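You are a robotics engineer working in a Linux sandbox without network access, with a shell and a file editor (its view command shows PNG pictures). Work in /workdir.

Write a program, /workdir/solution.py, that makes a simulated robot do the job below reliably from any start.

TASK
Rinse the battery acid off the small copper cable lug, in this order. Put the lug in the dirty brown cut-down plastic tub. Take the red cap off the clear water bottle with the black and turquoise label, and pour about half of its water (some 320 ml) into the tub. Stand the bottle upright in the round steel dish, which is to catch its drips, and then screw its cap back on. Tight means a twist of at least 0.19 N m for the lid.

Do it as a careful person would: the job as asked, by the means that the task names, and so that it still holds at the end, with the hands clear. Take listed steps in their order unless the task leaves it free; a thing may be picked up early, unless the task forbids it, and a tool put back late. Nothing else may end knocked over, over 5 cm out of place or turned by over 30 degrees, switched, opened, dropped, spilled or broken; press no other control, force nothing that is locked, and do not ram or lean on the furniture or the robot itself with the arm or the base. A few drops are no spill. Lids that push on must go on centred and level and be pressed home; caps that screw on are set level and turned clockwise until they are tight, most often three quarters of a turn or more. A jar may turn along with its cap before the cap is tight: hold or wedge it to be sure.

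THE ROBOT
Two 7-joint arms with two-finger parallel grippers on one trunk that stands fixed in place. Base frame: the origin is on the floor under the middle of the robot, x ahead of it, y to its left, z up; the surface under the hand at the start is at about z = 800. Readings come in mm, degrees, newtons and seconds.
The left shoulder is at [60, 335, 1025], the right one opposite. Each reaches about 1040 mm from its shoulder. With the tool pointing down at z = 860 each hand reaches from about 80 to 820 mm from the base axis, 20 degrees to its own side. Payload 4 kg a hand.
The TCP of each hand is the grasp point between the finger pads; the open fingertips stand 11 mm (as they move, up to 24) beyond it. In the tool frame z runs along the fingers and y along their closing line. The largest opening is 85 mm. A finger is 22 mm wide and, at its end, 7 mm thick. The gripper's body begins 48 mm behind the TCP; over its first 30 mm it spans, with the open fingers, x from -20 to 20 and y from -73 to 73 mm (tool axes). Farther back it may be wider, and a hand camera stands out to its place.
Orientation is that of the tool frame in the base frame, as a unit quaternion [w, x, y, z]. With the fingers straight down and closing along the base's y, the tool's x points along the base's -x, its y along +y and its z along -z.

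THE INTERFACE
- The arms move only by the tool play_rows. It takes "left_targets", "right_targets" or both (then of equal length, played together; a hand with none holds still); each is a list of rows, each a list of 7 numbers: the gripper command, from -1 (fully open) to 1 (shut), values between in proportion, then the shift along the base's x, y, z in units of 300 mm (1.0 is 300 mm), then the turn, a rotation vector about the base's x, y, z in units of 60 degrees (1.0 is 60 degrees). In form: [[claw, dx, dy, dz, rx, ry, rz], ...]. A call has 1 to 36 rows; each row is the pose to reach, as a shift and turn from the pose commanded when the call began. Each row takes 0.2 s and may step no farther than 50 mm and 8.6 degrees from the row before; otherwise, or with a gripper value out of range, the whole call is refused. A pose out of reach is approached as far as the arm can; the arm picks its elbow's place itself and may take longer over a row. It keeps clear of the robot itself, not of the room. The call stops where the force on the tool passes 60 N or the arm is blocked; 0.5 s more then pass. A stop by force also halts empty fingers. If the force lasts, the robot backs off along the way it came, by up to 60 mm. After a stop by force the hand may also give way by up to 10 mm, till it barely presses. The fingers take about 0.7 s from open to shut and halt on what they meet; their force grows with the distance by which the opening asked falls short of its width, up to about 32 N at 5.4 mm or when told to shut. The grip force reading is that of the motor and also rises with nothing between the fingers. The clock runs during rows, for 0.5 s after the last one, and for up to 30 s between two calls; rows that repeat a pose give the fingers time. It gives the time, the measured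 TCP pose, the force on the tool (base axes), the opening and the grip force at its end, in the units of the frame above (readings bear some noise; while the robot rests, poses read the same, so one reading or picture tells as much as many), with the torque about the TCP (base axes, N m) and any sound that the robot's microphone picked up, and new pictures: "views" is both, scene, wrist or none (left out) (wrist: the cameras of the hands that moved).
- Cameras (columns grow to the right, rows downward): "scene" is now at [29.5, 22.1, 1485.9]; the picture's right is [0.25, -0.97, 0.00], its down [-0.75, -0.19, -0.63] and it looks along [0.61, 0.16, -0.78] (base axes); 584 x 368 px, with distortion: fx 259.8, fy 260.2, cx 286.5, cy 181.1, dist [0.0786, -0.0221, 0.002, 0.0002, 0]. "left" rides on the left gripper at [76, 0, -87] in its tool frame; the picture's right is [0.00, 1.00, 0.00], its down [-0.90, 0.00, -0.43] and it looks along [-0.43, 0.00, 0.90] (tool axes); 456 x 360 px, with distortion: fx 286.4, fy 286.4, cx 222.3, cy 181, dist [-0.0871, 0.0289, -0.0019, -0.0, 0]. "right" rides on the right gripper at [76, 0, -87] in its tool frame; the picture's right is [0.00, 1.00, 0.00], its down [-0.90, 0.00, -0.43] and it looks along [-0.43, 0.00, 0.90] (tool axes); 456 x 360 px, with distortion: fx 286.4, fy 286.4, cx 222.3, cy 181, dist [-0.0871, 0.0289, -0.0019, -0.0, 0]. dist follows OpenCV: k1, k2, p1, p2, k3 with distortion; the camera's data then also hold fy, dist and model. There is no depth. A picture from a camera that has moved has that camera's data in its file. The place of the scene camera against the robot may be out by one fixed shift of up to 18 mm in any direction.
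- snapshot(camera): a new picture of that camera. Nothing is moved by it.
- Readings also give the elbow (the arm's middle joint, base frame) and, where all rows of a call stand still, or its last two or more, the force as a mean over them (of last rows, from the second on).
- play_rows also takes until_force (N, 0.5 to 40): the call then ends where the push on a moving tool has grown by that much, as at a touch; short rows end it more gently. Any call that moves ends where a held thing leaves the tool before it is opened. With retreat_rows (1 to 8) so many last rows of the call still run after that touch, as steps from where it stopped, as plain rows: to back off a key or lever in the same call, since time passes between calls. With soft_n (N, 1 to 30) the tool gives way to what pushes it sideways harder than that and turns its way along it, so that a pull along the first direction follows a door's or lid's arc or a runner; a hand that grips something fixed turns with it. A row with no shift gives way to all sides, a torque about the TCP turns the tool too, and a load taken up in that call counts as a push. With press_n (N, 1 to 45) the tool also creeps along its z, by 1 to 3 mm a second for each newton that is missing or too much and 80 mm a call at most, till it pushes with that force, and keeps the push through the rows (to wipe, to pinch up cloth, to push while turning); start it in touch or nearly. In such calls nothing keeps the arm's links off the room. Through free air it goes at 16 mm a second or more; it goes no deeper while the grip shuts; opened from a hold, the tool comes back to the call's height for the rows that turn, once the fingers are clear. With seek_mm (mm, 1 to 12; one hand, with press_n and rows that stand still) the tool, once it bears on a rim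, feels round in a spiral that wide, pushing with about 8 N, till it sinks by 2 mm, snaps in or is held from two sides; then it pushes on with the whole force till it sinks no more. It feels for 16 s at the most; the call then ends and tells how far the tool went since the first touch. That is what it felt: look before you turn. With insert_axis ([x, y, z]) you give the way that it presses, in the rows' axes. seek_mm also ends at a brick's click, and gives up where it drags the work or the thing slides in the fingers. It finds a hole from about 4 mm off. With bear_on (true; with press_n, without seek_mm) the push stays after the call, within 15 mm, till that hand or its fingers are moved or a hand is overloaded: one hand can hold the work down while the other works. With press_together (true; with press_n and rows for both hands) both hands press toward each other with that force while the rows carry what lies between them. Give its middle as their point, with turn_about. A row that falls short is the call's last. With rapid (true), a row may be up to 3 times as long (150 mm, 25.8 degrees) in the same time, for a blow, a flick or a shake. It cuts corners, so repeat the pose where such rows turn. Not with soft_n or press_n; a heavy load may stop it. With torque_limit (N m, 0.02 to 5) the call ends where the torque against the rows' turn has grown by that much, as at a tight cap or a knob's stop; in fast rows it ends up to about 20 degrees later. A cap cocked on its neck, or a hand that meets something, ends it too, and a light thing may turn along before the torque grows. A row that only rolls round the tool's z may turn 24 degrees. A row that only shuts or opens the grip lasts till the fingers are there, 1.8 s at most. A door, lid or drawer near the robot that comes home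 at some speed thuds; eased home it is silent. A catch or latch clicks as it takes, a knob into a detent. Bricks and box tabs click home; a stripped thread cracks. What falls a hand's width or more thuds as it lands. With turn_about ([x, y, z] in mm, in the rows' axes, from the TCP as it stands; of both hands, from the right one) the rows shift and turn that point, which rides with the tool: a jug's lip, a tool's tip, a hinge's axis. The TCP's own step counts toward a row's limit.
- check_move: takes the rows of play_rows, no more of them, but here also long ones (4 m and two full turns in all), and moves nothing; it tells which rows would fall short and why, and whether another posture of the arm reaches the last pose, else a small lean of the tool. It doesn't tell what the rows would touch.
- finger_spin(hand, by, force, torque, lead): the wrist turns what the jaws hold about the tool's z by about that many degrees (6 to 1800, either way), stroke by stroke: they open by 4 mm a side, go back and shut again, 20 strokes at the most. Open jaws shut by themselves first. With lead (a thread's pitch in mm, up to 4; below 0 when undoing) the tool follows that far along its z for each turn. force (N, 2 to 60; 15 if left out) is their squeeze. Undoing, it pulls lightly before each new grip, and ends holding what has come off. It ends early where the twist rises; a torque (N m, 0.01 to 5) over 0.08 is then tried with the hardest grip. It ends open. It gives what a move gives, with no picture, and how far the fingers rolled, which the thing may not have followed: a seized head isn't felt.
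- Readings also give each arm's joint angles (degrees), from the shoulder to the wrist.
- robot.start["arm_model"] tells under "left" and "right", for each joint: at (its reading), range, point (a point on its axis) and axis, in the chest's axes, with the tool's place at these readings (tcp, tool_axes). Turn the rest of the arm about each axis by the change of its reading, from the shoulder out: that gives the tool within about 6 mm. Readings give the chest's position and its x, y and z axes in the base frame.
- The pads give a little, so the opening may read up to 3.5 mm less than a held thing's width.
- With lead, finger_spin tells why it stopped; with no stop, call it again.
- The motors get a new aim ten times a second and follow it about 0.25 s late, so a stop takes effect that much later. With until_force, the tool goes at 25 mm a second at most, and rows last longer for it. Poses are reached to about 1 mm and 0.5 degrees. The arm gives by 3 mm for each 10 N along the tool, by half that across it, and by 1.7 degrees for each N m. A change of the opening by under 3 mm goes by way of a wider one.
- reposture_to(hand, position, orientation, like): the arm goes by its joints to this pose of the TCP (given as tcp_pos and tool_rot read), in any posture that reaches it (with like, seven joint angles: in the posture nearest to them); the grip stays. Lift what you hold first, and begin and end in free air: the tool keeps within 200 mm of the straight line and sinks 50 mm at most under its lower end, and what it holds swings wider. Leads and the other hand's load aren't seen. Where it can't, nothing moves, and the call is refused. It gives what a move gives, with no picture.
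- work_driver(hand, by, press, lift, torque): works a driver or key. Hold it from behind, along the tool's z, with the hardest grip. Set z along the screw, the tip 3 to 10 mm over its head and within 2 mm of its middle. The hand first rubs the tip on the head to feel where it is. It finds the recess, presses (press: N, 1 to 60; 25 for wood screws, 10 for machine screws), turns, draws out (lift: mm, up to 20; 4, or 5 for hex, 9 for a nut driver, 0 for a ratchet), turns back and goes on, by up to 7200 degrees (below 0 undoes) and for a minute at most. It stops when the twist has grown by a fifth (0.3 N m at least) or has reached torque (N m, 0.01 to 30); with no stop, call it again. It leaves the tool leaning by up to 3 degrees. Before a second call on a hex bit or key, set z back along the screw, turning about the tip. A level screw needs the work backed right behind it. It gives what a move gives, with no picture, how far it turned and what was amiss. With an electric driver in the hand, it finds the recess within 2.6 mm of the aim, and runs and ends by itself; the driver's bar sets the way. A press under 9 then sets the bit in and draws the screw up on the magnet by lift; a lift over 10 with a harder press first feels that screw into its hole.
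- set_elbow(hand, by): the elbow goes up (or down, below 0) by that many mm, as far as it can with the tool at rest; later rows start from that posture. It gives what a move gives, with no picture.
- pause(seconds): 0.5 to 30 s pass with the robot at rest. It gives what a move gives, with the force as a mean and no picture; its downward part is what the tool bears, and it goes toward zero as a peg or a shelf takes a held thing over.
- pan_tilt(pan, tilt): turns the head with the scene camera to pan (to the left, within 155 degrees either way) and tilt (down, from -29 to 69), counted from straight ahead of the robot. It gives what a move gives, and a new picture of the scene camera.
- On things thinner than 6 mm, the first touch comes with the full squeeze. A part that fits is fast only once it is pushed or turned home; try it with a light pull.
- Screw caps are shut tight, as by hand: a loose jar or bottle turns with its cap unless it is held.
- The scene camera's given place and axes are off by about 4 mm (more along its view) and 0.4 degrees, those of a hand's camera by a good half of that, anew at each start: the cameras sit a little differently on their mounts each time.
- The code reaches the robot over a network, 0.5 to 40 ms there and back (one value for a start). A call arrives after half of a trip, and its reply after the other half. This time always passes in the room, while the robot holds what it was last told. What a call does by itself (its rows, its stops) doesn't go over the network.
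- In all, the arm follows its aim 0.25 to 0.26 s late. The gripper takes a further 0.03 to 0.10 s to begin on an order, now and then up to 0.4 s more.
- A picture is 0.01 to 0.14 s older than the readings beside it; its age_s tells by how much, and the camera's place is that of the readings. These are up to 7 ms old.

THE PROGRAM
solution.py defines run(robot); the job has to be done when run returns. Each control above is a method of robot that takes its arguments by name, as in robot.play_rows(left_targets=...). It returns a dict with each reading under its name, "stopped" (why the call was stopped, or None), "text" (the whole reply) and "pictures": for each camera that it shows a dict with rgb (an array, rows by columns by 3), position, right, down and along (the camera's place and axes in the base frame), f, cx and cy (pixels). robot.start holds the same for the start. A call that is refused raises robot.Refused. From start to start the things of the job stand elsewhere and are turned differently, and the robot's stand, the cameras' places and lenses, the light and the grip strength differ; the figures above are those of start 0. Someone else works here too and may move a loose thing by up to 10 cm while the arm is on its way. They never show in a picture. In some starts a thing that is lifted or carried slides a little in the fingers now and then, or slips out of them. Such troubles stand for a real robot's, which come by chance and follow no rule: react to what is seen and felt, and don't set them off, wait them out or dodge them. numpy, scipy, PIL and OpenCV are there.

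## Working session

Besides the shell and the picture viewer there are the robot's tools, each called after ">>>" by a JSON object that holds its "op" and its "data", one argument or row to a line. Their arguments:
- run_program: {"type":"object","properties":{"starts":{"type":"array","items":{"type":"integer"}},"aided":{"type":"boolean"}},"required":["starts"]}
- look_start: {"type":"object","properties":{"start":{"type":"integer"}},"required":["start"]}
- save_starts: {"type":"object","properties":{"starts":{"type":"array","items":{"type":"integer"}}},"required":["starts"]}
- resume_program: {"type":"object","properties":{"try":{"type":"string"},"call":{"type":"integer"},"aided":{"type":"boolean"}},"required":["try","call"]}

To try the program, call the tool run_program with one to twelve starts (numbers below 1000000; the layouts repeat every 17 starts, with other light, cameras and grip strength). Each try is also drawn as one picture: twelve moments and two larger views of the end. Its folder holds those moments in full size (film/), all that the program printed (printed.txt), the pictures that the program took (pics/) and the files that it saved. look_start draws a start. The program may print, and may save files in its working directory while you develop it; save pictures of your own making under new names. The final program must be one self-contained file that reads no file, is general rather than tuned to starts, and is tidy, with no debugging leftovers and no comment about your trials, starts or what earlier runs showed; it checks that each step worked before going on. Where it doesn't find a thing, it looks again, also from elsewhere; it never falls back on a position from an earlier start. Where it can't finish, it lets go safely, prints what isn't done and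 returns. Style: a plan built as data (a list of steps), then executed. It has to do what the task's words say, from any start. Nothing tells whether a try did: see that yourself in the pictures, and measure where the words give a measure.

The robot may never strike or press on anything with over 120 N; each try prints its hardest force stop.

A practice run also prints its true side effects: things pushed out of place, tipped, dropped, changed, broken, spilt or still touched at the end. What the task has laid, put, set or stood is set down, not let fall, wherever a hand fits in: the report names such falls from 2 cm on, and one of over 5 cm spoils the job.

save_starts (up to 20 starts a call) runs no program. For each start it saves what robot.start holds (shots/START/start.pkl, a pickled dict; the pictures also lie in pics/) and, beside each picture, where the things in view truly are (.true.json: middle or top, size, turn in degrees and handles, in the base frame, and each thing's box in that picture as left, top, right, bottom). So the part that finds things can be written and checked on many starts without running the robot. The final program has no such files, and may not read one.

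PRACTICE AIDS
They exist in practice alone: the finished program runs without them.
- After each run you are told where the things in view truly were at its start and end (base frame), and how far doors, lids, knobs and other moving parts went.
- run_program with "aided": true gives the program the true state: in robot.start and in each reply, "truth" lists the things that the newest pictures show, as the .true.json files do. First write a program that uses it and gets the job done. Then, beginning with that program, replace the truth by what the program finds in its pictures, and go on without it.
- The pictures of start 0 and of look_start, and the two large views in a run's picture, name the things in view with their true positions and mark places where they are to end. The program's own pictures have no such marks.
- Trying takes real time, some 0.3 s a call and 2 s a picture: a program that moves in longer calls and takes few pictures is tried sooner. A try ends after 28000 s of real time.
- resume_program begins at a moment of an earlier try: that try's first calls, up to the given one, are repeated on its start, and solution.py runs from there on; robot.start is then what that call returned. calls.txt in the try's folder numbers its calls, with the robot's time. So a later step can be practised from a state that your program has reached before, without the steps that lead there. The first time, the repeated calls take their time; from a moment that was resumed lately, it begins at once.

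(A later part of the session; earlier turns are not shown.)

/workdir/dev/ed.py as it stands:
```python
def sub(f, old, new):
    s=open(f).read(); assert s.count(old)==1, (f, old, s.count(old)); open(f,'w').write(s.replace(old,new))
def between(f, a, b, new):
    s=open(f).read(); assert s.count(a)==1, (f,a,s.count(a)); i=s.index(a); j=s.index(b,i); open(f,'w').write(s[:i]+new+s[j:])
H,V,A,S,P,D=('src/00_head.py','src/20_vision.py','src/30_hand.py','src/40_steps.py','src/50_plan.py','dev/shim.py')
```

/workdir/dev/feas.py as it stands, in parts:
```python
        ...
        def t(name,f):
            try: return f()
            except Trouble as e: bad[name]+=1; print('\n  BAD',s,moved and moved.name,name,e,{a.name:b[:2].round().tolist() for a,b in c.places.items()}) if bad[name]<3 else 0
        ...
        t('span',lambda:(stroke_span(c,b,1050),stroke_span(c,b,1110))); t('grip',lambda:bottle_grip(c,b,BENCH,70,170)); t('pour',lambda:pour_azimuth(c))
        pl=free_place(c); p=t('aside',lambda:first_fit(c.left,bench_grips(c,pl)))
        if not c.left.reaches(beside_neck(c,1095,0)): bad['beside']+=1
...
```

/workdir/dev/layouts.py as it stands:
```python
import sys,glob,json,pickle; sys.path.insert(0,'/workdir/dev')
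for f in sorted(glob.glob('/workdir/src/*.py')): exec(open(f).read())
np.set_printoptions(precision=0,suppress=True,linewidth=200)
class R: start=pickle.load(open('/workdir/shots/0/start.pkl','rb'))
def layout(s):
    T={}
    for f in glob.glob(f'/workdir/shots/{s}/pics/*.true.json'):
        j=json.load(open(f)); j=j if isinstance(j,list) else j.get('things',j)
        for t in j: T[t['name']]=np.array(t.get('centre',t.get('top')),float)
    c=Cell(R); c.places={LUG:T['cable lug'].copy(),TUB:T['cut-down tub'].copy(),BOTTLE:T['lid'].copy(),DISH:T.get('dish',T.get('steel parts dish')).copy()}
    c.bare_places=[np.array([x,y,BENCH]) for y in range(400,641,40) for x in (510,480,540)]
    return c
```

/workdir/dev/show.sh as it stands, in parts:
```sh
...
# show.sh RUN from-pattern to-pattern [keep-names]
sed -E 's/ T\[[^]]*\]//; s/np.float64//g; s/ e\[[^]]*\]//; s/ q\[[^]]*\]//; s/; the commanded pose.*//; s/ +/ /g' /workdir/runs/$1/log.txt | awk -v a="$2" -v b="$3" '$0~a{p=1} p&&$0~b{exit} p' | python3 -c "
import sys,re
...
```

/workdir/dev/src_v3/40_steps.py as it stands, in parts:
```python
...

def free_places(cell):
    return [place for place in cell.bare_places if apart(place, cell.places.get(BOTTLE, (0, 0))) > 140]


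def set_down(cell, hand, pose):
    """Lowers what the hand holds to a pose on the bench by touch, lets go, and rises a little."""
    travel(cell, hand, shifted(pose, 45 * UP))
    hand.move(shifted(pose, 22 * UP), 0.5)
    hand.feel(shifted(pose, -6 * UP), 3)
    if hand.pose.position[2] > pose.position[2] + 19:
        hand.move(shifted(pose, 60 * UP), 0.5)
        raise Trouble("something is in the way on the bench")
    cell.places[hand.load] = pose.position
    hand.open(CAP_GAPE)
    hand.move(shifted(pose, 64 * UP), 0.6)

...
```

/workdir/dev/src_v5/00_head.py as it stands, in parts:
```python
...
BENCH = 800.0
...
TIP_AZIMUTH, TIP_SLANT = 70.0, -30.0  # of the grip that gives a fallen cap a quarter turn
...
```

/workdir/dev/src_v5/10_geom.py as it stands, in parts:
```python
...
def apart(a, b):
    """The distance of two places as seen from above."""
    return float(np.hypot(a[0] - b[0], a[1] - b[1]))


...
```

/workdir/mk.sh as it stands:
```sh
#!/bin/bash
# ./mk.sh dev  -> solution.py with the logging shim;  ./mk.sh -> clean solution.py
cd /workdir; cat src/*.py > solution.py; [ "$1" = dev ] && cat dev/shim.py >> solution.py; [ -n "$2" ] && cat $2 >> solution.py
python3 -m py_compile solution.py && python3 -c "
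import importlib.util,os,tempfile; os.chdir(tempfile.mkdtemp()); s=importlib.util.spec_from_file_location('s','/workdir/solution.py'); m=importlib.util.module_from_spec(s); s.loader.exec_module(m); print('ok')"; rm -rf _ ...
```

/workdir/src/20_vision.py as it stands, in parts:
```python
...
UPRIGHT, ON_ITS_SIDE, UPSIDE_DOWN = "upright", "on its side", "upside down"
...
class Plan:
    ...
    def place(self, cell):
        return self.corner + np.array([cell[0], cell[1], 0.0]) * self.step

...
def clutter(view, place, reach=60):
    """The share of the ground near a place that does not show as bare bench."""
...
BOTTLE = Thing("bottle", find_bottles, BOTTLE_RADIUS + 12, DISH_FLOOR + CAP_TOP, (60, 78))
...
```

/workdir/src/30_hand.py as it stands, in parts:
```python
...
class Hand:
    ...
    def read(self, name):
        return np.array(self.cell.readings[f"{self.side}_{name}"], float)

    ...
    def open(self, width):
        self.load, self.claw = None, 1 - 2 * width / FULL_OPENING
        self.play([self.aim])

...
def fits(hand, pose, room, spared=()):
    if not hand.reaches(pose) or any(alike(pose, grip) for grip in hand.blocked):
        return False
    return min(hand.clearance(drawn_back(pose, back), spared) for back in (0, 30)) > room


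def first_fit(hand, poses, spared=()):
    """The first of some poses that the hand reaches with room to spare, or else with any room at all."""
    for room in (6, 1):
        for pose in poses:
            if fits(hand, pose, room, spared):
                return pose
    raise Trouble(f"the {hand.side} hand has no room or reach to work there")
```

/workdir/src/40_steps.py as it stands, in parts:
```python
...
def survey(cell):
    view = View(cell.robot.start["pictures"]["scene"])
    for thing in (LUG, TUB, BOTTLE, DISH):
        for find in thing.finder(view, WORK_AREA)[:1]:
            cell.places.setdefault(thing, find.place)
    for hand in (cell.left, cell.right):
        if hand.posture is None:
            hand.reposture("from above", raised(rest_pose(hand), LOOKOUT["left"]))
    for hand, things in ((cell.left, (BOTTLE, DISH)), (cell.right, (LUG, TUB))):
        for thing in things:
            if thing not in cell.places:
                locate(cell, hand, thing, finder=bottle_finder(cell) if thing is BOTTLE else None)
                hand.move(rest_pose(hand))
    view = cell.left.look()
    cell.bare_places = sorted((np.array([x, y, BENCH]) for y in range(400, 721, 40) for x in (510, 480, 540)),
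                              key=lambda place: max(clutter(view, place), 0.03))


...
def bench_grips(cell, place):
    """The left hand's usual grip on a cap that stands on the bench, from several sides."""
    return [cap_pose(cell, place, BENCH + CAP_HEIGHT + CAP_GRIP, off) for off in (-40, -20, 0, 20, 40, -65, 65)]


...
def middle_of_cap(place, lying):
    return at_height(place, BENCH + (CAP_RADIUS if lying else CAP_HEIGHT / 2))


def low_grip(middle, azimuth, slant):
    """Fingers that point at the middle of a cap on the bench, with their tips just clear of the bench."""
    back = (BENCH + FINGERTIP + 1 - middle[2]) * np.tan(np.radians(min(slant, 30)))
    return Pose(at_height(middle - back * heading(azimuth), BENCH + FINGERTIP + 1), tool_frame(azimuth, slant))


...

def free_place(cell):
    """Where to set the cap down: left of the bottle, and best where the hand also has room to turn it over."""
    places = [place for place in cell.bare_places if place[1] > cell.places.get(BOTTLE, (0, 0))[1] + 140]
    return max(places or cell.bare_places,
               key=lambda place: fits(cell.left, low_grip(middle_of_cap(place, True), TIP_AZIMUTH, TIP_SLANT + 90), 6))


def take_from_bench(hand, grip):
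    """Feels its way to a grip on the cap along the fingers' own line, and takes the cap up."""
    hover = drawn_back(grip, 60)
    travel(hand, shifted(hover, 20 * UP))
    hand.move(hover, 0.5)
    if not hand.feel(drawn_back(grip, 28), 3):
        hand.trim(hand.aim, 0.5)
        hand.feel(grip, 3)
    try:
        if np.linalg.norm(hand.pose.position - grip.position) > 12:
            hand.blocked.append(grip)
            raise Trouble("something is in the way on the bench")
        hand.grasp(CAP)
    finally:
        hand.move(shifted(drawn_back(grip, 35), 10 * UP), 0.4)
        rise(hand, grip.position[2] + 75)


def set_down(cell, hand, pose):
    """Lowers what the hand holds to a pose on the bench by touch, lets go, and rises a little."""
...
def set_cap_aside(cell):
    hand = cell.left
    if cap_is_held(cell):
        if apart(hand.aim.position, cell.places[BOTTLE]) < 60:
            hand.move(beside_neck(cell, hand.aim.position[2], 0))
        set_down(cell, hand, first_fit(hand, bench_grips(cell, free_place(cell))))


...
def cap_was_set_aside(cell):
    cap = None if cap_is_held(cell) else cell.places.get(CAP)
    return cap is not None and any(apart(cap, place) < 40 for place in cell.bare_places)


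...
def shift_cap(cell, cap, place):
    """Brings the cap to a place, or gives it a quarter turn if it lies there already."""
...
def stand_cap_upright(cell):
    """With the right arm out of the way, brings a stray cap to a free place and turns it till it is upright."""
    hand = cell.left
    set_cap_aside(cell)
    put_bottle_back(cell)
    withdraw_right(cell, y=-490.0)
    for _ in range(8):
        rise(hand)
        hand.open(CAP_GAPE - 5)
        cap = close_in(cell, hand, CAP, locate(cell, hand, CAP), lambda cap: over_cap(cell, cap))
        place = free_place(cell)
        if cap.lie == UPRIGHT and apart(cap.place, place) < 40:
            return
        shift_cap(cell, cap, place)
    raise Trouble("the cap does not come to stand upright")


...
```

```bash
cd /workdir && python3 - <<'EOF'
exec(open('dev/ed.py').read())
between(S,"def free_place(cell)","def take_from_bench",'''def free_places(cell):
    """Where the cap can be set down: on bare bench to the left of the bottle."""
    bottle = cell.places.get(BOTTLE, (0, 0))
    return [place for place in cell.bare_places if place[1] > bottle[1] + 140] or cell.bare_places


def turning_place(cell):
    """A free place, if possible one where the hand has room to turn the cap over."""
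    def has_room(place):
        return fits(cell.left, low_grip(middle_of_cap(place, True), TIP_AZIMUTH, TIP_SLANT + 90), 6)

    return max(free_places(cell), key=has_room)


''')
sub(S,"set_down(cell, hand, first_fit(hand, bench_grips(cell, free_place(cell))))",
      "set_down(cell, hand, first_fit(hand, [grip for place in free_places(cell) for grip in bench_grips(cell, place)]))")
sub(S,'''        place = free_place(cell)
        if cap.lie == UPRIGHT and apart(cap.place, place) < 40:
            return
        shift_cap(cell, cap, place)
''','''        if cap.lie == UPRIGHT and cap_was_set_aside(cell):
            return
        shift_cap(cell, cap, turning_place(cell))
''')
sub(S,'''    cell.bare_places = sorted((np.array([x, y, BENCH]) for y in range(400, 721, 40) for x in (510, 480, 540)),
                              key=lambda place: max(clutter(view, place), 0.03))
''','''    places = [np.array([x, y, BENCH]) for y in range(400, 721, 40) for x in (510, 480, 540)]
    cell.bare_places = [place for place in places if clutter(view, place) < 0.1] or places
''')
s=open('dev/feas.py').read()
s=s.replace("pl=free_place(c); p=t('aside',lambda:first_fit(c.left,bench_grips(c,pl)))","p=t('aside',lambda:first_fit(c.left,[g for pl in free_places(c) for g in bench_grips(c,pl)])); pl=p.position").replace("free_place(c)","turning_place(c)")
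open('dev/feas.py','w').write(s)
EOF
python3 dev/feas.py 9 && ./mk.sh dev
```

```text
0 [510. 520.] -18 [510. 400.]; 1 [510. 400.] -32 [510. 400.]; 2 [510. 400.] -32 [510. 400.]; 3 [510. 400.] -32 [510. 400.]; 4 [510. 440.] -27 [510. 400.]; 5 [510. 480.] -22 [510. 400.]; 6 [510. 520.] -18 [510. 400.]; 7 [510. 560.] -13 [510. 400.]; 8 [510. 400.] -32 [510. 400.]; 9 [510. 400.] -32 [510. 400.]; 10 [510. 400.] -32 [510. 400.]; 11 [510. 400.] -32 [510. 400.]; 12 [510. 400.] -32 [510. 440.]; 13 [510. 480.] -22 [510. 400.]; 14 [510. 520.] -18 [510. 400.]; 15 [510. 400.] -32 [510. 400.]; 16 [510. 560.] -13 [510. 400.]; 136 Counter()
ok
```

>>> {"op": "run_program", "data": {
  "starts": [2,7,33,34,35,36,37,38,39,40,41,42],
  "aided": true
}}

```text
start 2: the program ran to its end; ended at 295 s after 174 calls; force stops 0; side effects: none; picture: runs/021_start2/film.png
truly, at the start (base frame, mm): cable lug middle [407.0, -317.0, 805.0], turned 176.0 degrees; cut-down tub middle [427.0, -41.0, 837.0], turned 105.0 degrees; deionised water bottle middle [469.0, 171.0, 921.0], turned -103.0 degrees; dish top [712.0, 148.0, 814.0], turned 100.0 degrees; lid middle [469.0, 171.0, 1035.0], turned -103.0 degrees
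truly, at the end (base frame, mm): cut-down tub middle [428.0, -42.0, 837.0], turned 105.0 degrees; deionised water bottle middle [710.0, 151.0, 935.0], turned -135.0 degrees; dish top [712.0, 148.0, 814.0], turned 100.0 degrees; lid middle [710.0, 151.0, 1049.0], turned -168.0 degrees; scrap of emery cloth middle [712.0, -365.0, 806.0], its own corners [[696.0, -322.0, 805.0], [692.0, -407.0, 807.0], [729.0, -408.0, 806.0], [732.0, -324.0, 807.0]], 94% lying open; starter armature middle [791.0, -260.0, 834.0], turned -131.0 degrees; steel parts dish middle [712.0, 148.0, 821.0], turned 100.0 degrees; shift fork middle [817.0, -239.0, 868.0], turned to -0.0 degrees (shut 0.0, open 22.0); taped carton middle [755.0, -137.0, 818.0], turned -89.0 degrees; solenoid plunger middle [771.0, -355.0, 813.0], turned -80.0 degrees; carbon brush middle [728.0, -458.0, 811.0], turned -80.0 degrees; centre plate middle [807.0, -241.0, 839.0], turned to 0.0 degrees (shut 0.0, open 360.0); tester switch middle [718.0, 332.0, 824.0], turned to -17.9 degrees (shut -18.0, open 18.0)
truly, parts that move: centre plate turns from 0 (shut) to 360 (open) degrees: 0 at the start, 0 to 0 on the way, 0 at the end; shift fork turns from 0 (shut) to 22 (open) degrees: -0 at the start, -0 to -0 on the way, -0 at the end; drive pinion slides from 0 (shut) to 15 (open) mm: -0 at the start, -0 to -0 on the way, -0 at the end; tester switch turns from -18 (shut) to 18 (open) degrees: -17.9 at the start, -17.9 to -17.9 on the way, -17.9 at the end; growler switch turns from -18 (shut) to 18 (open) degrees: -17.9 at the start, -17.9 to -17.9 on the way, -17.9 at the end; spray trigger turns from 0 (shut) to 16 (open) degrees: -0 at the start, -0 to -0 on the way, -0 at the end
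About 307 ml are in the tub.
The cap took 265 degrees and a twist of 0.48 N m.
The job is done.

start 7: the program ran to its end; ended at 336 s after 194 calls; force stops 0; side effects: none; picture: runs/021_start7/film.png
truly, at the start (base frame, mm): cable lug middle [360.0, -52.0, 805.0], turned 112.0 degrees; cut-down tub middle [465.0, -331.0, 837.0], turned 51.0 degrees; deionised water bottle middle [448.0, 395.0, 921.0], turned -172.0 degrees; dish top [623.0, 40.0, 815.0], turned -34.0 degrees; lid middle [448.0, 395.0, 1035.0], turned -172.0 degrees
truly, at the end (base frame, mm): cut-down tub middle [465.0, -331.0, 837.0], turned 51.0 degrees; deionised water bottle middle [618.0, 41.0, 936.0], turned 176.0 degrees; dish top [623.0, 40.0, 815.0], turned -34.0 degrees; lid middle [616.0, 42.0, 1050.0], turned 79.0 degrees; scrap of emery cloth middle [662.0, -415.0, 806.0], its own corners [[646.0, -372.0, 805.0], [642.0, -457.0, 807.0], [679.0, -458.0, 806.0], [682.0, -374.0, 807.0]], 94% lying open; starter armature middle [741.0, -310.0, 834.0], turned -131.0 degrees; shift fork middle [767.0, -288.0, 868.0], turned to -0.0 degrees (shut 0.0, open 22.0); taped carton middle [705.0, -187.0, 818.0], turned -89.0 degrees; centre plate middle [757.0, -291.0, 839.0], turned to 0.0 degrees (shut 0.0, open 360.0); solenoid plunger middle [722.0, -405.0, 813.0], turned -80.0 degrees; carbon brush middle [690.0, -472.0, 811.0], turned 10.0 degrees; drive pinion middle [777.0, -267.0, 834.0], slid to -0.0 (shut 0.0, open 15.0); steel parts dish middle [623.0, 40.0, 822.0], turned -34.0 degrees; carbon brush middle [678.0, -508.0, 811.0], turned -80.0 degrees; rubber ring middle [772.0, -383.0, 806.0], turned -90.0 degrees
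truly, parts that move: centre plate turns from 0 (shut) to 360 (open) degrees: 0 at the start, 0 to 0 on the way, 0 at the end; drive pinion slides from 0 (shut) to 15 (open) mm: -0 at the start, -0 to -0 on the way, -0 at the end; tester switch turns from -18 (shut) to 18 (open) degrees: -17.9 at the start, -17.9 to -17.9 on the way, -17.9 at the end; vice jaw slides from 0 (shut) to 80 (open) mm: 0 at the start, 0 to 0 on the way, 0 at the end; shift fork turns from 0 (shut) to 22 (open) degrees: -0 at the start, -0 to -0 on the way, -0 at the end; growler switch turns from -18 (shut) to 18 (open) degrees: -17.9 at the start, -17.9 to -17.9 on the way, -17.9 at the end
Tried to lift the bottle, but the check failed.
About 308 ml are in the tub.
The cap took 264 degrees and a twist of 0.51 N m.
The job is done.

start 33: the program ran to its end; ended at 297 s after 174 calls; force stops 0; side effects: none; picture: runs/021_start33/film.png
truly, at the start (base frame, mm): cable lug middle [591.0, -279.0, 805.0], turned -172.0 degrees; cut-down tub middle [423.0, 149.0, 837.0], turned -167.0 degrees; deionised water bottle middle [547.0, 401.0, 921.0], turned -24.0 degrees; dish top [653.0, 138.0, 814.0], turned 97.0 degrees; lid middle [547.0, 401.0, 1035.0], turned -24.0 degrees; tester switch middle [718.0, 382.0, 824.0], turned to -17.9 degrees (shut -18.0, open 18.0)
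truly, at the end (base frame, mm): cut-down tub middle [423.0, 149.0, 837.0], turned -167.0 degrees; deionised water bottle middle [651.0, 140.0, 935.0], turned -36.0 degrees; dish top [653.0, 138.0, 814.0], turned 97.0 degrees; lid middle [651.0, 140.0, 1049.0], turned -121.0 degrees; scrap of emery cloth middle [712.0, -315.0, 806.0], its own corners [[696.0, -272.0, 805.0], [692.0, -357.0, 807.0], [729.0, -358.0, 806.0], [732.0, -274.0, 807.0]], 94% lying open; carbon brush middle [740.0, -372.0, 811.0], turned 10.0 degrees; starter armature middle [791.0, -210.0, 834.0], turned -131.0 degrees; carbon brush middle [728.0, -408.0, 811.0], turned -80.0 degrees; steel parts dish middle [653.0, 138.0, 821.0], turned 97.0 degrees; solenoid plunger middle [772.0, -305.0, 813.0], turned -80.0 degrees; shift fork middle [817.0, -188.0, 868.0], turned to -0.0 degrees (shut 0.0, open 22.0)
truly, parts that move: tester switch turns from -18 (shut) to 18 (open) degrees: -17.9 at the start, -17.9 to -17.9 on the way, -17.9 at the end; shift fork turns from 0 (shut) to 22 (open) degrees: -0 at the start, -0 to -0 on the way, -0 at the end; centre plate turns from 0 (shut) to 360 (open) degrees: 0 at the start, 0 to 0 on the way, 0 at the end; growler switch turns from -18 (shut) to 18 (open) degrees: -17.9 at the start, -17.9 to -17.9 on the way, -17.9 at the end; drive pinion slides from 0 (shut) to 15 (open) mm: -0 at the start, -0 to -0 on the way, -0 at the end
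About 334 ml are in the tub.
The cap took 265 degrees and a twist of 0.57 N m.
The job is done.

start 34: the program ran to its end; ended at 300 s after 174 calls; force stops 0; side effects: none; picture: runs/021_start34/film.png
truly, at the start (base frame, mm): cable lug middle [548.0, -312.0, 805.0], turned -95.0 degrees; cut-down tub middle [557.0, -84.0, 837.0], turned 81.0 degrees; deionised water bottle middle [430.0, 364.0, 921.0], turned -12.0 degrees; dish top [709.0, 176.0, 814.0], turned -118.0 degrees; lid middle [430.0, 364.0, 1035.0], turned -12.0 degrees
truly, at the end (base frame, mm): cut-down tub middle [559.0, -86.0, 837.0], turned 80.0 degrees; deionised water bottle middle [712.0, 177.0, 935.0], turned -18.0 degrees; dish top [709.0, 176.0, 814.0], turned -118.0 degrees; lid middle [712.0, 177.0, 1049.0], turned -103.0 degrees; scrap of emery cloth middle [712.0, -415.0, 806.0], its own corners [[696.0, -372.0, 805.0], [692.0, -457.0, 807.0], [729.0, -458.0, 806.0], [732.0, -374.0, 807.0]], 94% lying open; starter armature middle [791.0, -310.0, 834.0], turned -131.0 degrees; tester switch middle [718.0, 282.0, 824.0], turned to -17.9 degrees (shut -18.0, open 18.0); taped carton middle [755.0, -187.0, 818.0], turned -89.0 degrees; steel parts dish middle [709.0, 176.0, 821.0], turned -118.0 degrees; shift fork middle [817.0, -288.0, 868.0], turned to -0.0 degrees (shut 0.0, open 22.0); centre plate middle [807.0, -291.0, 839.0], turned to 0.0 degrees (shut 0.0, open 360.0)
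truly, parts that move: shift fork turns from 0 (shut) to 22 (open) degrees: -0 at the start, -0 to -0 on the way, -0 at the end; centre plate turns from 0 (shut) to 360 (open) degrees: 0 at the start, 0 to 0 on the way, 0 at the end; drive pinion slides from 0 (shut) to 15 (open) mm: -0 at the start, -0 to -0 on the way, -0 at the end; tester switch turns from -18 (shut) to 18 (open) degrees: -17.9 at the start, -17.9 to -17.9 on the way, -17.9 at the end; vice jaw slides from 0 (shut) to 80 (open) mm: 0 at the start, 0 to 0 on the way, 0 at the end; vice screw bar turns from 0 (shut) to 200 (open) degrees: 0 at the start, 0 to 0 on the way, 0 at the end; growler switch turns from -18 (shut) to 18 (open) degrees: -17.9 at the start, -17.9 to -17.9 on the way, -17.9 at the end
About 314 ml are in the tub.
The cap took 264 degrees and a twist of 0.56 N m.
The job is done.

start 35: the program ran to its end; ended at 290 s after 174 calls; force stops 0; side effects: none; picture: runs/021_start35/film.png
truly, at the start (base frame, mm): cable lug middle [524.0, -418.0, 805.0], turned 21.0 degrees; cut-down tub middle [494.0, -293.0, 837.0], turned -27.0 degrees; deionised water bottle middle [354.0, 43.0, 921.0], turned 144.0 degrees; dish top [628.0, 137.0, 814.0], turned 114.0 degrees; lid middle [354.0, 43.0, 1035.0], turned 144.0 degrees; steel parts dish middle [628.0, 137.0, 821.0], turned 114.0 degrees
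truly, at the end (base frame, mm): cut-down tub middle [494.0, -295.0, 837.0], turned -27.0 degrees; deionised water bottle middle [629.0, 146.0, 935.0], turned 105.0 degrees; dish top [628.0, 137.0, 814.0], turned 115.0 degrees; lid middle [629.0, 146.0, 1049.0], turned 99.0 degrees; starter armature middle [741.0, -310.0, 834.0], turned -131.0 degrees; scrap of emery cloth middle [662.0, -415.0, 806.0], its own corners [[646.0, -372.0, 805.0], [642.0, -457.0, 807.0], [679.0, -458.0, 806.0], [682.0, -374.0, 807.0]], 94% lying open; taped carton middle [705.0, -187.0, 818.0], turned -89.0 degrees; shift fork middle [767.0, -288.0, 868.0], turned to -0.0 degrees (shut 0.0, open 22.0); centre plate middle [757.0, -291.0, 839.0], turned to 0.0 degrees (shut 0.0, open 360.0); solenoid plunger middle [722.0, -405.0, 813.0], turned -80.0 degrees; drive pinion middle [777.0, -267.0, 834.0], slid to -0.0 (shut 0.0, open 15.0); steel parts dish middle [628.0, 137.0, 821.0], turned 115.0 degrees; carbon brush middle [678.0, -508.0, 811.0], turned -80.0 degrees; tester switch middle [668.0, 282.0, 824.0], turned to -17.9 degrees (shut -18.0, open 18.0)
truly, parts that move: shift fork turns from 0 (shut) to 22 (open) degrees: -0 at the start, -0 to -0 on the way, -0 at the end; centre plate turns from 0 (shut) to 360 (open) degrees: 0 at the start, 0 to 0 on the way, 0 at the end; drive pinion slides from 0 (shut) to 15 (open) mm: -0 at the start, -0 to -0 on the way, -0 at the end; tester switch turns from -18 (shut) to 18 (open) degrees: -17.9 at the start, -17.9 to -17.9 on the way, -17.9 at the end; growler switch turns from -18 (shut) to 18 (open) degrees: -17.9 at the start, -17.9 to -17.9 on the way, -17.9 at the end
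About 309 ml are in the tub.
The cap took 265 degrees and a twist of 0.43 N m.
The job is done.

start 36: the program ran to its end; ended at 284 s after 172 calls; force stops 0; side effects: none; picture: runs/021_start36/film.png
truly, at the start (base frame, mm): cable lug middle [407.0, -317.0, 805.0], turned 176.0 degrees; cut-down tub middle [427.0, -41.0, 837.0], turned 105.0 degrees; deionised water bottle middle [469.0, 171.0, 921.0], turned -103.0 degrees; dish top [712.0, 148.0, 814.0], turned 100.0 degrees; lid middle [469.0, 171.0, 1035.0], turned -103.0 degrees
truly, at the end (base frame, mm): cut-down tub middle [426.0, -40.0, 837.0], turned 105.0 degrees; deionised water bottle middle [709.0, 155.0, 935.0], turned -126.0 degrees; dish top [712.0, 148.0, 814.0], turned 100.0 degrees; lid middle [709.0, 155.0, 1050.0], turned -166.0 degrees; scrap of emery cloth middle [712.0, -365.0, 806.0], its own corners [[696.0, -322.0, 805.0], [692.0, -407.0, 807.0], [729.0, -408.0, 806.0], [732.0, -324.0, 807.0]], 94% lying open; starter armature middle [791.0, -260.0, 834.0], turned -131.0 degrees; steel parts dish middle [712.0, 148.0, 821.0], turned 100.0 degrees; shift fork middle [817.0, -239.0, 868.0], turned to -0.0 degrees (shut 0.0, open 22.0); taped carton middle [755.0, -137.0, 818.0], turned -89.0 degrees; solenoid plunger middle [771.0, -355.0, 813.0], turned -80.0 degrees; tester switch middle [718.0, 332.0, 824.0], turned to -17.9 degrees (shut -18.0, open 18.0); centre plate middle [807.0, -241.0, 839.0], turned to 0.0 degrees (shut 0.0, open 360.0)
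truly, parts that move: centre plate turns from 0 (shut) to 360 (open) degrees: 0 at the start, 0 to 0 on the way, 0 at the end; tester switch turns from -18 (shut) to 18 (open) degrees: -17.9 at the start, -17.9 to -17.9 on the way, -17.9 at the end; growler switch turns from -18 (shut) to 18 (open) degrees: -17.9 at the start, -17.9 to -17.9 on the way, -17.9 at the end; shift fork turns from 0 (shut) to 22 (open) degrees: -0 at the start, -0 to -0 on the way, -0 at the end
About 306 ml are in the tub.
The cap took 265 degrees and a twist of 0.42 N m.
The job is done.

start 37: the program ran to its end; ended at 460 s after 279 calls; force stops 0; side effects: none; picture: runs/021_start37/film.png
truly, at the start (base frame, mm): cable lug middle [394.0, -347.0, 805.0], turned 164.0 degrees; cut-down tub middle [536.0, -115.0, 837.0], turned 41.0 degrees; deionised water bottle middle [523.0, 224.0, 921.0], turned -50.0 degrees; dish top [707.0, 138.0, 815.0], turned 142.0 degrees; lid middle [523.0, 224.0, 1035.0], turned -50.0 degrees
truly, at the end (base frame, mm): cut-down tub middle [536.0, -116.0, 837.0], turned 41.0 degrees; deionised water bottle middle [705.0, 143.0, 936.0], turned -65.0 degrees; dish top [707.0, 138.0, 815.0], turned 143.0 degrees; lid middle [705.0, 144.0, 1050.0], turned -6.0 degrees; scrap of emery cloth middle [712.0, -365.0, 806.0], its own corners [[696.0, -322.0, 805.0], [692.0, -407.0, 807.0], [729.0, -408.0, 806.0], [732.0, -324.0, 807.0]], 94% lying open; starter armature middle [791.0, -260.0, 834.0], turned -131.0 degrees; steel parts dish middle [707.0, 138.0, 822.0], turned 143.0 degrees; carbon brush middle [740.0, -422.0, 811.0], turned 10.0 degrees; shift fork middle [817.0, -239.0, 868.0], turned to -0.0 degrees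 (shut 0.0, open 22.0); taped carton middle [755.0, -137.0, 818.0], turned -89.0 degrees; solenoid plunger middle [771.0, -355.0, 813.0], turned -80.0 degrees; carbon brush middle [728.0, -458.0, 811.0], turned -80.0 degrees; centre plate middle [807.0, -241.0, 839.0], turned to 0.0 degrees (shut 0.0, open 360.0)
truly, parts that move: shift fork turns from 0 (shut) to 22 (open) degrees: -0 at the start, -0 to -0 on the way, -0 at the end; centre plate turns from 0 (shut) to 360 (open) degrees: 0 at the start, 0 to 0 on the way, 0 at the end; drive pinion slides from 0 (shut) to 15 (open) mm: -0 at the start, -0 to -0 on the way, -0 at the end; tester switch turns from -18 (shut) to 18 (open) degrees: -17.9 at the start, -17.9 to -17.9 on the way, -17.9 at the end; growler switch turns from -18 (shut) to 18 (open) degrees: -17.9 at the start, -17.9 to -17.9 on the way, -17.9 at the end
About 336 ml are in the tub.
Tried to set the cap on the neck, but the cap slipped out of the fingers.
Tried to stand the cap upright at a free place, but the cap slipped out of the fingers.
The cap took 265 degrees and a twist of 0.49 N m.
The job is done.

start 38: the program ran to its end; ended at 288 s after 178 calls; force stops 0; side effects: none; picture: runs/021_start38/film.png
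truly, at the start (base frame, mm): cable lug middle [430.0, -231.0, 805.0], turned -175.0 degrees; cut-down tub middle [485.0, 76.0, 837.0], turned 175.0 degrees; deionised water bottle middle [511.0, 273.0, 921.0], turned -53.0 degrees; dish top [740.0, 77.0, 815.0], turned 60.0 degrees; lid middle [511.0, 273.0, 1035.0], turned -53.0 degrees
truly, at the end (base frame, mm): cut-down tub middle [484.0, 77.0, 837.0], turned 176.0 degrees; deionised water bottle middle [739.0, 79.0, 936.0], turned -83.0 degrees; dish top [741.0, 77.0, 815.0], turned 60.0 degrees; lid middle [737.0, 79.0, 1050.0], turned -126.0 degrees; steel parts dish middle [741.0, 77.0, 822.0], turned 60.0 degrees; scrap of emery cloth middle [762.0, -365.0, 806.0], its own corners [[746.0, -322.0, 805.0], [742.0, -407.0, 807.0], [779.0, -408.0, 806.0], [782.0, -324.0, 807.0]], 94% lying open
truly, parts that move: tester switch turns from -18 (shut) to 18 (open) degrees: -17.9 at the start, -17.9 to -17.9 on the way, -17.9 at the end; shift fork turns from 0 (shut) to 22 (open) degrees: -0 at the start, -0 to -0 on the way, -0 at the end; drive pinion slides from 0 (shut) to 15 (open) mm: -0 at the start, -0 to -0 on the way, -0 at the end; centre plate turns from 0 (shut) to 360 (open) degrees: 0 at the start, 0 to 0 on the way, 0 at the end; growler switch turns from -18 (shut) to 18 (open) degrees: -17.9 at the start, -17.9 to -17.9 on the way, -17.9 at the end
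About 327 ml are in the tub.
The cap took 262 degrees and a twist of 0.60 N m.
The job is done.

start 39: the program ran to its end; ended at 482 s after 287 calls; force stops 0; side effects: none; picture: runs/021_start39/film.png
truly, at the start (base frame, mm): cable lug middle [494.0, -170.0, 805.0], turned -37.0 degrees; cut-down tub middle [441.0, 47.0, 837.0], turned -25.0 degrees; deionised water bottle middle [382.0, 310.0, 921.0], turned 47.0 degrees; dish top [652.0, 138.0, 814.0], turned 26.0 degrees; lid middle [382.0, 310.0, 1035.0], turned 47.0 degrees; steel parts dish middle [652.0, 138.0, 821.0], turned 26.0 degrees; tester switch middle [718.0, 282.0, 824.0], turned to -17.9 degrees (shut -18.0, open 18.0)
truly, at the end (base frame, mm): cut-down tub middle [443.0, 45.0, 837.0], turned -25.0 degrees; deionised water bottle middle [657.0, 131.0, 935.0], turned 12.0 degrees; dish top [652.0, 138.0, 814.0], turned 26.0 degrees; lid middle [657.0, 131.0, 1049.0], turned 73.0 degrees; scrap of emery cloth middle [712.0, -415.0, 806.0], its own corners [[696.0, -372.0, 805.0], [692.0, -457.0, 807.0], [729.0, -458.0, 806.0], [732.0, -374.0, 807.0]], 94% lying open; starter armature middle [791.0, -310.0, 834.0], turned -131.0 degrees; steel parts dish middle [652.0, 138.0, 821.0], turned 26.0 degrees; taped carton middle [755.0, -187.0, 818.0], turned -89.0 degrees; shift fork middle [817.0, -289.0, 868.0], turned to -0.0 degrees (shut 0.0, open 22.0); centre plate middle [807.0, -291.0, 839.0], turned to 0.0 degrees (shut 0.0, open 360.0); tester switch middle [718.0, 282.0, 824.0], turned to -17.9 degrees (shut -18.0, open 18.0)
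truly, parts that move: tester switch turns from -18 (shut) to 18 (open) degrees: -17.9 at the start, -17.9 to -17.9 on the way, -17.9 at the end; centre plate turns from 0 (shut) to 360 (open) degrees: 0 at the start, 0 to 0 on the way, 0 at the end; shift fork turns from 0 (shut) to 22 (open) degrees: -0 at the start, -0 to -0 on the way, -0 at the end; drive pinion slides from 0 (shut) to 15 (open) mm: -0 at the start, -0 to -0 on the way, -0 at the end; vice jaw slides from 0 (shut) to 80 (open) mm: 0 at the start, 0 to 0 on the way, 0 at the end; growler switch turns from -18 (shut) to 18 (open) degrees: -17.9 at the start, -17.9 to -17.9 on the way, -17.9 at the end
About 325 ml are in the tub.
Tried to set the cap on the neck, but the cap slipped out of the fingers.
The cap took 265 degrees and a twist of 0.55 N m.
The job is done.

start 40: the program ran to its end; ended at 325 s after 194 calls; force stops 0; side effects: none; picture: runs/021_start40/film.png
truly, at the start (base frame, mm): cable lug middle [469.0, -436.0, 805.0], turned -78.0 degrees; cut-down tub middle [518.0, -128.0, 837.0], turned 165.0 degrees; deionised water bottle middle [437.0, 363.0, 921.0], turned -131.0 degrees; dish top [655.0, 178.0, 814.0], turned 102.0 degrees; lid middle [437.0, 363.0, 1035.0], turned -131.0 degrees
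truly, at the end (base frame, mm): cut-down tub middle [519.0, -130.0, 837.0], turned 165.0 degrees; deionised water bottle middle [658.0, 176.0, 935.0], turned -135.0 degrees; dish top [655.0, 178.0, 814.0], turned 102.0 degrees; lid middle [658.0, 176.0, 1049.0], turned 140.0 degrees; starter armature middle [741.0, -310.0, 834.0], turned -131.0 degrees; scrap of emery cloth middle [662.0, -415.0, 806.0], its own corners [[646.0, -372.0, 805.0], [642.0, -457.0, 807.0], [679.0, -458.0, 806.0], [682.0, -374.0, 807.0]], 94% lying open; taped carton middle [705.0, -187.0, 818.0], turned -89.0 degrees; shift fork middle [767.0, -289.0, 868.0], turned to -0.0 degrees (shut 0.0, open 22.0); centre plate middle [757.0, -291.0, 839.0], turned to 0.0 degrees (shut 0.0, open 360.0); solenoid plunger middle [721.0, -405.0, 813.0], turned -80.0 degrees; drive pinion middle [777.0, -268.0, 834.0], slid to -0.0 (shut 0.0, open 15.0); tester switch middle [668.0, 282.0, 824.0], turned to -17.9 degrees (shut -18.0, open 18.0); steel parts dish middle [655.0, 178.0, 821.0], turned 102.0 degrees
truly, parts that move: shift fork turns from 0 (shut) to 22 (open) degrees: -0 at the start, -0 to -0 on the way, -0 at the end; centre plate turns from 0 (shut) to 360 (open) degrees: 0 at the start, 0 to 0 on the way, 0 at the end; drive pinion slides from 0 (shut) to 15 (open) mm: -0 at the start, -0 to -0 on the way, -0 at the end; tester switch turns from -18 (shut) to 18 (open) degrees: -17.9 at the start, -17.9 to -17.9 on the way, -17.9 at the end; growler switch turns from -18 (shut) to 18 (open) degrees: -17.9 at the start, -17.9 to -17.9 on the way, -17.9 at the end
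About 329 ml are in the tub.
The cap took 263 degrees and a twist of 0.44 N m.
The job is done.

start 41: the program ran to its end; ended at 736 s after 430 calls; force stops 0; side effects: none; picture: runs/021_start41/film.png
truly, at the start (base frame, mm): cable lug middle [360.0, -52.0, 805.0], turned 112.0 degrees; cut-down tub middle [465.0, -331.0, 837.0], turned 51.0 degrees; deionised water bottle middle [448.0, 395.0, 921.0], turned -172.0 degrees; dish top [623.0, 40.0, 815.0], turned -34.0 degrees; lid middle [448.0, 395.0, 1035.0], turned -172.0 degrees; tester switch middle [668.0, 282.0, 824.0], turned to -17.9 degrees (shut -18.0, open 18.0); steel parts dish middle [623.0, 40.0, 822.0], turned -34.0 degrees
truly, at the end (base frame, mm): cut-down tub middle [465.0, -331.0, 837.0], turned 51.0 degrees; deionised water bottle middle [615.0, 43.0, 936.0], turned 175.0 degrees; dish top [623.0, 40.0, 814.0], turned -34.0 degrees; lid middle [613.0, 44.0, 1050.0], turned -174.0 degrees; starter armature middle [741.0, -310.0, 834.0], turned -131.0 degrees; scrap of emery cloth middle [662.0, -415.0, 806.0], its own corners [[646.0, -372.0, 805.0], [642.0, -457.0, 807.0], [679.0, -458.0, 806.0], [682.0, -374.0, 807.0]], 94% lying open; shift fork middle [767.0, -289.0, 868.0], turned to -0.0 degrees (shut 0.0, open 22.0); taped carton middle [705.0, -187.0, 818.0], turned -89.0 degrees; centre plate middle [757.0, -291.0, 839.0], turned to 0.0 degrees (shut 0.0, open 360.0); solenoid plunger middle [721.0, -405.0, 813.0], turned -80.0 degrees; carbon brush middle [690.0, -472.0, 811.0], turned 10.0 degrees; drive pinion middle [777.0, -268.0, 834.0], slid to -0.0 (shut 0.0, open 15.0); steel parts dish middle [623.0, 40.0, 821.0], turned -34.0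 degrees; carbon brush middle [678.0, -508.0, 811.0], turned -80.0 degrees; rubber ring middle [772.0, -383.0, 806.0], turned -90.0 degrees
truly, parts that move: tester switch turns from -18 (shut) to 18 (open) degrees: -17.9 at the start, -17.9 to -17.9 on the way, -17.9 at the end; shift fork turns from 0 (shut) to 22 (open) degrees: -0 at the start, -0 to -0 on the way, -0 at the end; drive pinion slides from 0 (shut) to 15 (open) mm: -0 at the start, -0 to -0 on the way, -0 at the end; growler switch turns from -18 (shut) to 18 (open) degrees: -17.9 at the start, -17.9 to -17.9 on the way, -17.9 at the end; vice jaw slides from 0 (shut) to 80 (open) mm: 0 at the start, 0 to 0 on the way, 0 at the end; centre plate turns from 0 (shut) to 360 (open) degrees: 0 at the start, 0 to 0 on the way, 0 at the end; vice screw bar turns from 0 (shut) to 200 (open) degrees: 0 at the start, 0 to 0 on the way, 0 at the end; spray trigger turns from 0 (shut) to 16 (open) degrees: -0 at the start, -0 to -0 on the way, -0 at the end
About 319 ml are in the tub.
Tried to set the cap on the neck, but the cap slipped out of the fingers.
Tried to set the cap on the neck, but the cap slipped out of the fingers.
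Tried to stand the cap upright at a free place, but the cap slipped out of the fingers.
Tried to set the cap on the neck, but the cap slipped out of the fingers.
The cap took 265 degrees and a twist of 0.78 N m.
The job is done.

start 42: the program ran to its end; ended at 280 s after 173 calls; force stops 0; side effects: none; picture: runs/021_start42/film.png
truly, at the start (base frame, mm): cable lug middle [536.0, -330.0, 805.0], turned -73.0 degrees; cut-down tub middle [484.0, -203.0, 837.0], turned -90.0 degrees; deionised water bottle middle [478.0, 137.0, 921.0], turned -6.0 degrees; dish top [645.0, 92.0, 815.0], turned -168.0 degrees; lid middle [478.0, 137.0, 1035.0], turned -6.0 degrees; steel parts dish middle [645.0, 92.0, 822.0], turned -168.0 degrees
truly, at the end (base frame, mm): cut-down tub middle [484.0, -203.0, 837.0], turned -90.0 degrees; deionised water bottle middle [639.0, 97.0, 936.0], turned -27.0 degrees; dish top [647.0, 92.0, 815.0], turned -169.0 degrees; lid middle [637.0, 97.0, 1050.0], turned -72.0 degrees; scrap of emery cloth middle [662.0, -365.0, 806.0], its own corners [[646.0, -322.0, 805.0], [642.0, -407.0, 807.0], [679.0, -408.0, 806.0], [682.0, -324.0, 807.0]], 94% lying open; starter armature middle [741.0, -260.0, 834.0], turned -131.0 degrees; shift fork middle [767.0, -238.0, 868.0], turned to -0.0 degrees (shut 0.0, open 22.0); carbon brush middle [690.0, -422.0, 811.0], turned 10.0 degrees; centre plate middle [757.0, -241.0, 839.0], turned to 0.0 degrees (shut 0.0, open 360.0); solenoid plunger middle [722.0, -355.0, 813.0], turned -80.0 degrees; taped carton middle [705.0, -137.0, 818.0], turned -89.0 degrees; carbon brush middle [678.0, -458.0, 811.0], turned -80.0 degrees; drive pinion middle [777.0,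 -217.0, 834.0], slid to -0.0 (shut 0.0, open 15.0); steel parts dish middle [647.0, 92.0, 822.0], turned -169.0 degrees; rubber ring middle [772.0, -333.0, 806.0], turned -90.0 degrees
truly, parts that move: shift fork turns from 0 (shut) to 22 (open) degrees: -0 at the start, -0 to -0 on the way, -0 at the end; centre plate turns from 0 (shut) to 360 (open) degrees: 0 at the start, 0 to 0 on the way, 0 at the end; drive pinion slides from 0 (shut) to 15 (open) mm: -0 at the start, -0 to -0 on the way, -0 at the end; spray trigger turns from 0 (shut) to 16 (open) degrees: -0 at the start, -0 to -0 on the way, -0 at the end; tester switch turns from -18 (shut) to 18 (open) degrees: -17.9 at the start, -17.9 to -17.9 on the way, -17.9 at the end; growler switch turns from -18 (shut) to 18 (open) degrees: -17.9 at the start, -17.9 to -17.9 on the way, -17.9 at the end
About 314 ml are in the tub.
The cap took 264 degrees and a twist of 0.62 N m.
The job is done.
```

```bash
cd /workdir && python3 dev/brief.py 021; for r in 021_start37 021_start39 021_start41 020_start29; do echo "--- $r"; grep -n -B7 "slipped out" runs/$r/log.txt | sed -E 's/ T\[[^]]*\]//; s/ e\[[^]]*\]//; s/ q\[[^]]*\]//; s/; the commanded pose.*//; s/ +/ /g' | grep -v "snap\|spot" | cut -c1-150; done
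```

```text
021_start2 captilt 0 slide 2.7: 307 ml | 265° 0.48 N m.
021_start7 captilt 1 slide 26.9: Tried to lift the bottle, but the check failed. | 308 ml | 264° 0.51 N m.
021_start33 captilt 0 slide 0.4: 334 ml | 265° 0.57 N m.
021_start34 captilt 3 slide 1.5: 314 ml | 264° 0.56 N m.
021_start35 captilt 0 slide 5.9: 309 ml | 265° 0.43 N m.
021_start36 captilt 0 slide 0.9: 306 ml | 265° 0.42 N m.
021_start37 captilt 180 slide 0.6: 336 ml | Tried to set the cap on the neck, but the cap slipped out of the fingers. | Tried to stand the cap upright at a free place, but the cap slipped out of the fingers. | 265° 0.49 N m.
021_start38 captilt 5 slide 4.3: 327 ml | 262° 0.60 N m.
021_start39 captilt 180 slide 2.1: 325 ml | Tried to set the cap on the neck, but the cap slipped out of the fingers. | 265° 0.55 N m.
021_start40 captilt 0 slide 44.5: 329 ml | <210s lift the bottle: bottle [436 359]->[439 367]> | 263° 0.44 N m.
021_start41 captilt 180 slide 2.0: 319 ml | Tried to set the cap on the neck, but the cap slipped out of the fingers. | Tried to set the cap on the neck, but the cap slipped out of the fingers. | Tried to stand the cap upright at a free place, but the cap slipped out of the fingers. | Tried to set the cap on the neck, but the cap slipped out of the fingers. | 265° 0.78 N m.
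021_start42 captilt 1 slide 0.7: 314 ml | 264° 0.62 N m.
--- 021_start37
185- 217.0 play_r l 1 p[506.6 399.3 825.5] w34.0/30 F[0.4 0.7 0.8]
186- 218.3 play_r l 4 p[492.3 407.4 865.6] w34.0/31 F[-0.1 0.5 0.1]
187- 219.3 play_r l 2 p[491.7 407. 899.3] w34.0/30 F[ 0.3 0.5 -0.6]
188-[219s/708] pick_up_cap True
189- 222.4 play_r l 19 p[ 636.4 298.7 1034.9] w0.2/24 F[-0.4 -2.4 1.1]
190- > heard: thud
191- > stopped in row 14 (left hand): the held thing left the tool
192:## Tried to set the cap on the neck, but the cap slipped out of the fingers.
--
234- 293.5 play_r l 2 p[516.8 425.7 849.4] w45.6/0 F[ 0.2 -0.3 -0.1]
235- 295.7 play_r l 8 {'until_force': 3} p[512.7 411.6 824.7] w45.6/0 F[-0.3 0.8 0. ]
236- 297.1 play_r l 1 p[512.4 412.3 825.6] w34.7/30 F[-0.7 0.1 3.3]
237- 298.4 play_r l 4 p[518.5 427.6 865.5] w34.7/30 F[-0.3 -1.1 -1.2]
238- 299.4 play_r l 2 p[518.8 427.6 900.2] w31.7/1 F[0.7 0.8 0.2]
239- 300.5 play_r l 29 p[518.3 427.4 899.8] w0.0/26 F[0.2 0.4 0.7]
240- > stopped in row 3 (left hand): the held thing left the tool
241:## Tried to stand the cap upright at a free place, but the cap slipped out of the fingers.
--- 021_start39
183- 219.4 play_r l 7 {'until_force': 3} p[508.7 479.5 826.6] w50.1/0 F[-0.3 1. -0.3]
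184- 220.6 play_r l 1 p[508.6 479.4 826.7] w34.5/45 F[ 1.5 -0.2 -0.5]
185- 221.9 play_r l 4 p[492.5 486.2 867.3] w34.5/45 F[ 1.3 -0.3 -0.5]
186- 222.9 play_r l 2 p[492.1 486.5 902.6] w34.5/45 F[-0.1 -1.2 0.2]
187-[223s/811] pick_up_cap True
188- 225.5 play_r l 20 p[564.9 371.4 993.3] w0.1/26 F[-0.1 -1.1 -0.1]
189- > stopped in row 11 (left hand): the held thing left the tool
190:## Tried to set the cap on the neck, but the cap slipped out of the fingers.
--- 021_start41
183- 229.5 play_r l 7 {'until_force': 3} p[510.4 561.6 827.8] w50.2/0 F[0.5 0.2 0. ]
184- 230.6 play_r l 1 p[510.2 561.7 827.7] w34.4/28 F[0.2 0.5 0.5]
185- 231.9 play_r l 4 p[492.5 565.5 868.4] w34.4/28 F[ 0.5 -0.3 -0.3]
186- 232.9 play_r l 2 p[493.3 564.8 903.1] w31.8/2 F[ 0. -0.3 0.2]
187-[233s/712] pick_up_cap True
188- 234.0 play_r l 27 p[494.3 561. 904.6] w0.0/22 F[-0.1 0.5 0.1]
189- > stopped in row 3 (left hand): the held thing left the tool
190:## Tried to set the cap on the neck, but the cap slipped out of the fingers.
--
205- 246.2 play_r l 1 p[527.4 572. 825.8] w34.3/28 F[ 0.2 -0.4 0. ]
206- 247.6 play_r l 4 p[510.5 576.5 866.5] w34.3/27 F[-0.4 0.5 0.6]
207- 248.5 play_r l 2 p[510.2 576.2 901. ] w34.3/27 F[-0.4 -0.1 -0.2]
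208-[248s/734] pick_up_cap True
209- 252.0 play_r l 27 p[ 563.6 363.4 1001.3] w0.0/22 F[ 0.8 -3.5 0.4]
210- > heard: thud
211- > stopped in row 15 (left hand): the held thing left the tool
212:## Tried to set the cap on the neck, but the cap slipped out of the fingers.
--
275- 352.0 play_r l 2 p[547.6 419.9 849.2] w45.5/0 F[0.1 0. 0.2]
276- 354.1 play_r l 8 {'until_force': 3} p[541.4 406. 825. ] w45.5/0 F[ 0.1 -0.1 0. ]
277- 355.2 play_r l 1 p[541.9 406.9 825.9] w34.6/28 F[1.1 0.2 1.9]
278- 356.6 play_r l 4 p[548.4 423.9 864.6] w34.6/28 F[-0.4 0.9 0.8]
279- 357.5 play_r l 2 p[547.6 422.5 899.4] w34.6/28 F[0. 0.4 0.3]
280- 364.3 play_r l 29 p[536.8 391.7 860.7] w0.0/23 F[-0.7 -0.9 -0.4]
281- > stopped in row 29 (left hand): the held thing left the tool
282:## Tried to stand the cap upright at a free place, but the cap slipped out of the fingers.
--
412- 553.8 play_r l 1 p[538.9 400.9 826.5] w34.1/28 F[-0.2 0.2 -0.6]
413- 555.2 play_r l 4 p[524. 411. 866.8] w34.1/28 F[ 0.4 -1. 0.4]
414- 556.2 play_r l 2 p[524.8 411. 901.1] w34.1/28 F[-0.3 0.8 0.4]
415-[556s/996] pick_up_cap True
416- 559.7 play_r l 19 p[ 599.9 200.1 1063.4] w0.1/23 F[-1. -1.8 0.9]
417- > heard: thud
418- > stopped in row 16 (left hand): the held thing left the tool
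419:## Tried to set the cap on the neck, but the cap slipped out of the fingers.
--- 020_start29
233- 262.2 play_r l 1 p[478.6 480.5 825.7] w34.3/36 F[-0.1 -0.6 2.4]
234- 263.5 play_r l 4 p[462.5 486.3 865.4] w34.3/36 F[ 0.4 0.2 -0.5]
235- 264.4 play_r l 2 p[462.2 486.9 900.8] w34.3/36 F[0.1 0.2 0. ]
236-[264s/563] pick_up_cap True
237- 268.0 play_r l 17 p[ 655.5 407.2 1080.7] w0.1/29 F[-0.2 -0.4 0.3]
238- > heard: thud
239- > stopped in row 16 (left hand): the held thing left the tool
240:## Tried to set the cap on the neck, but the cap slipped out of the fingers.
```

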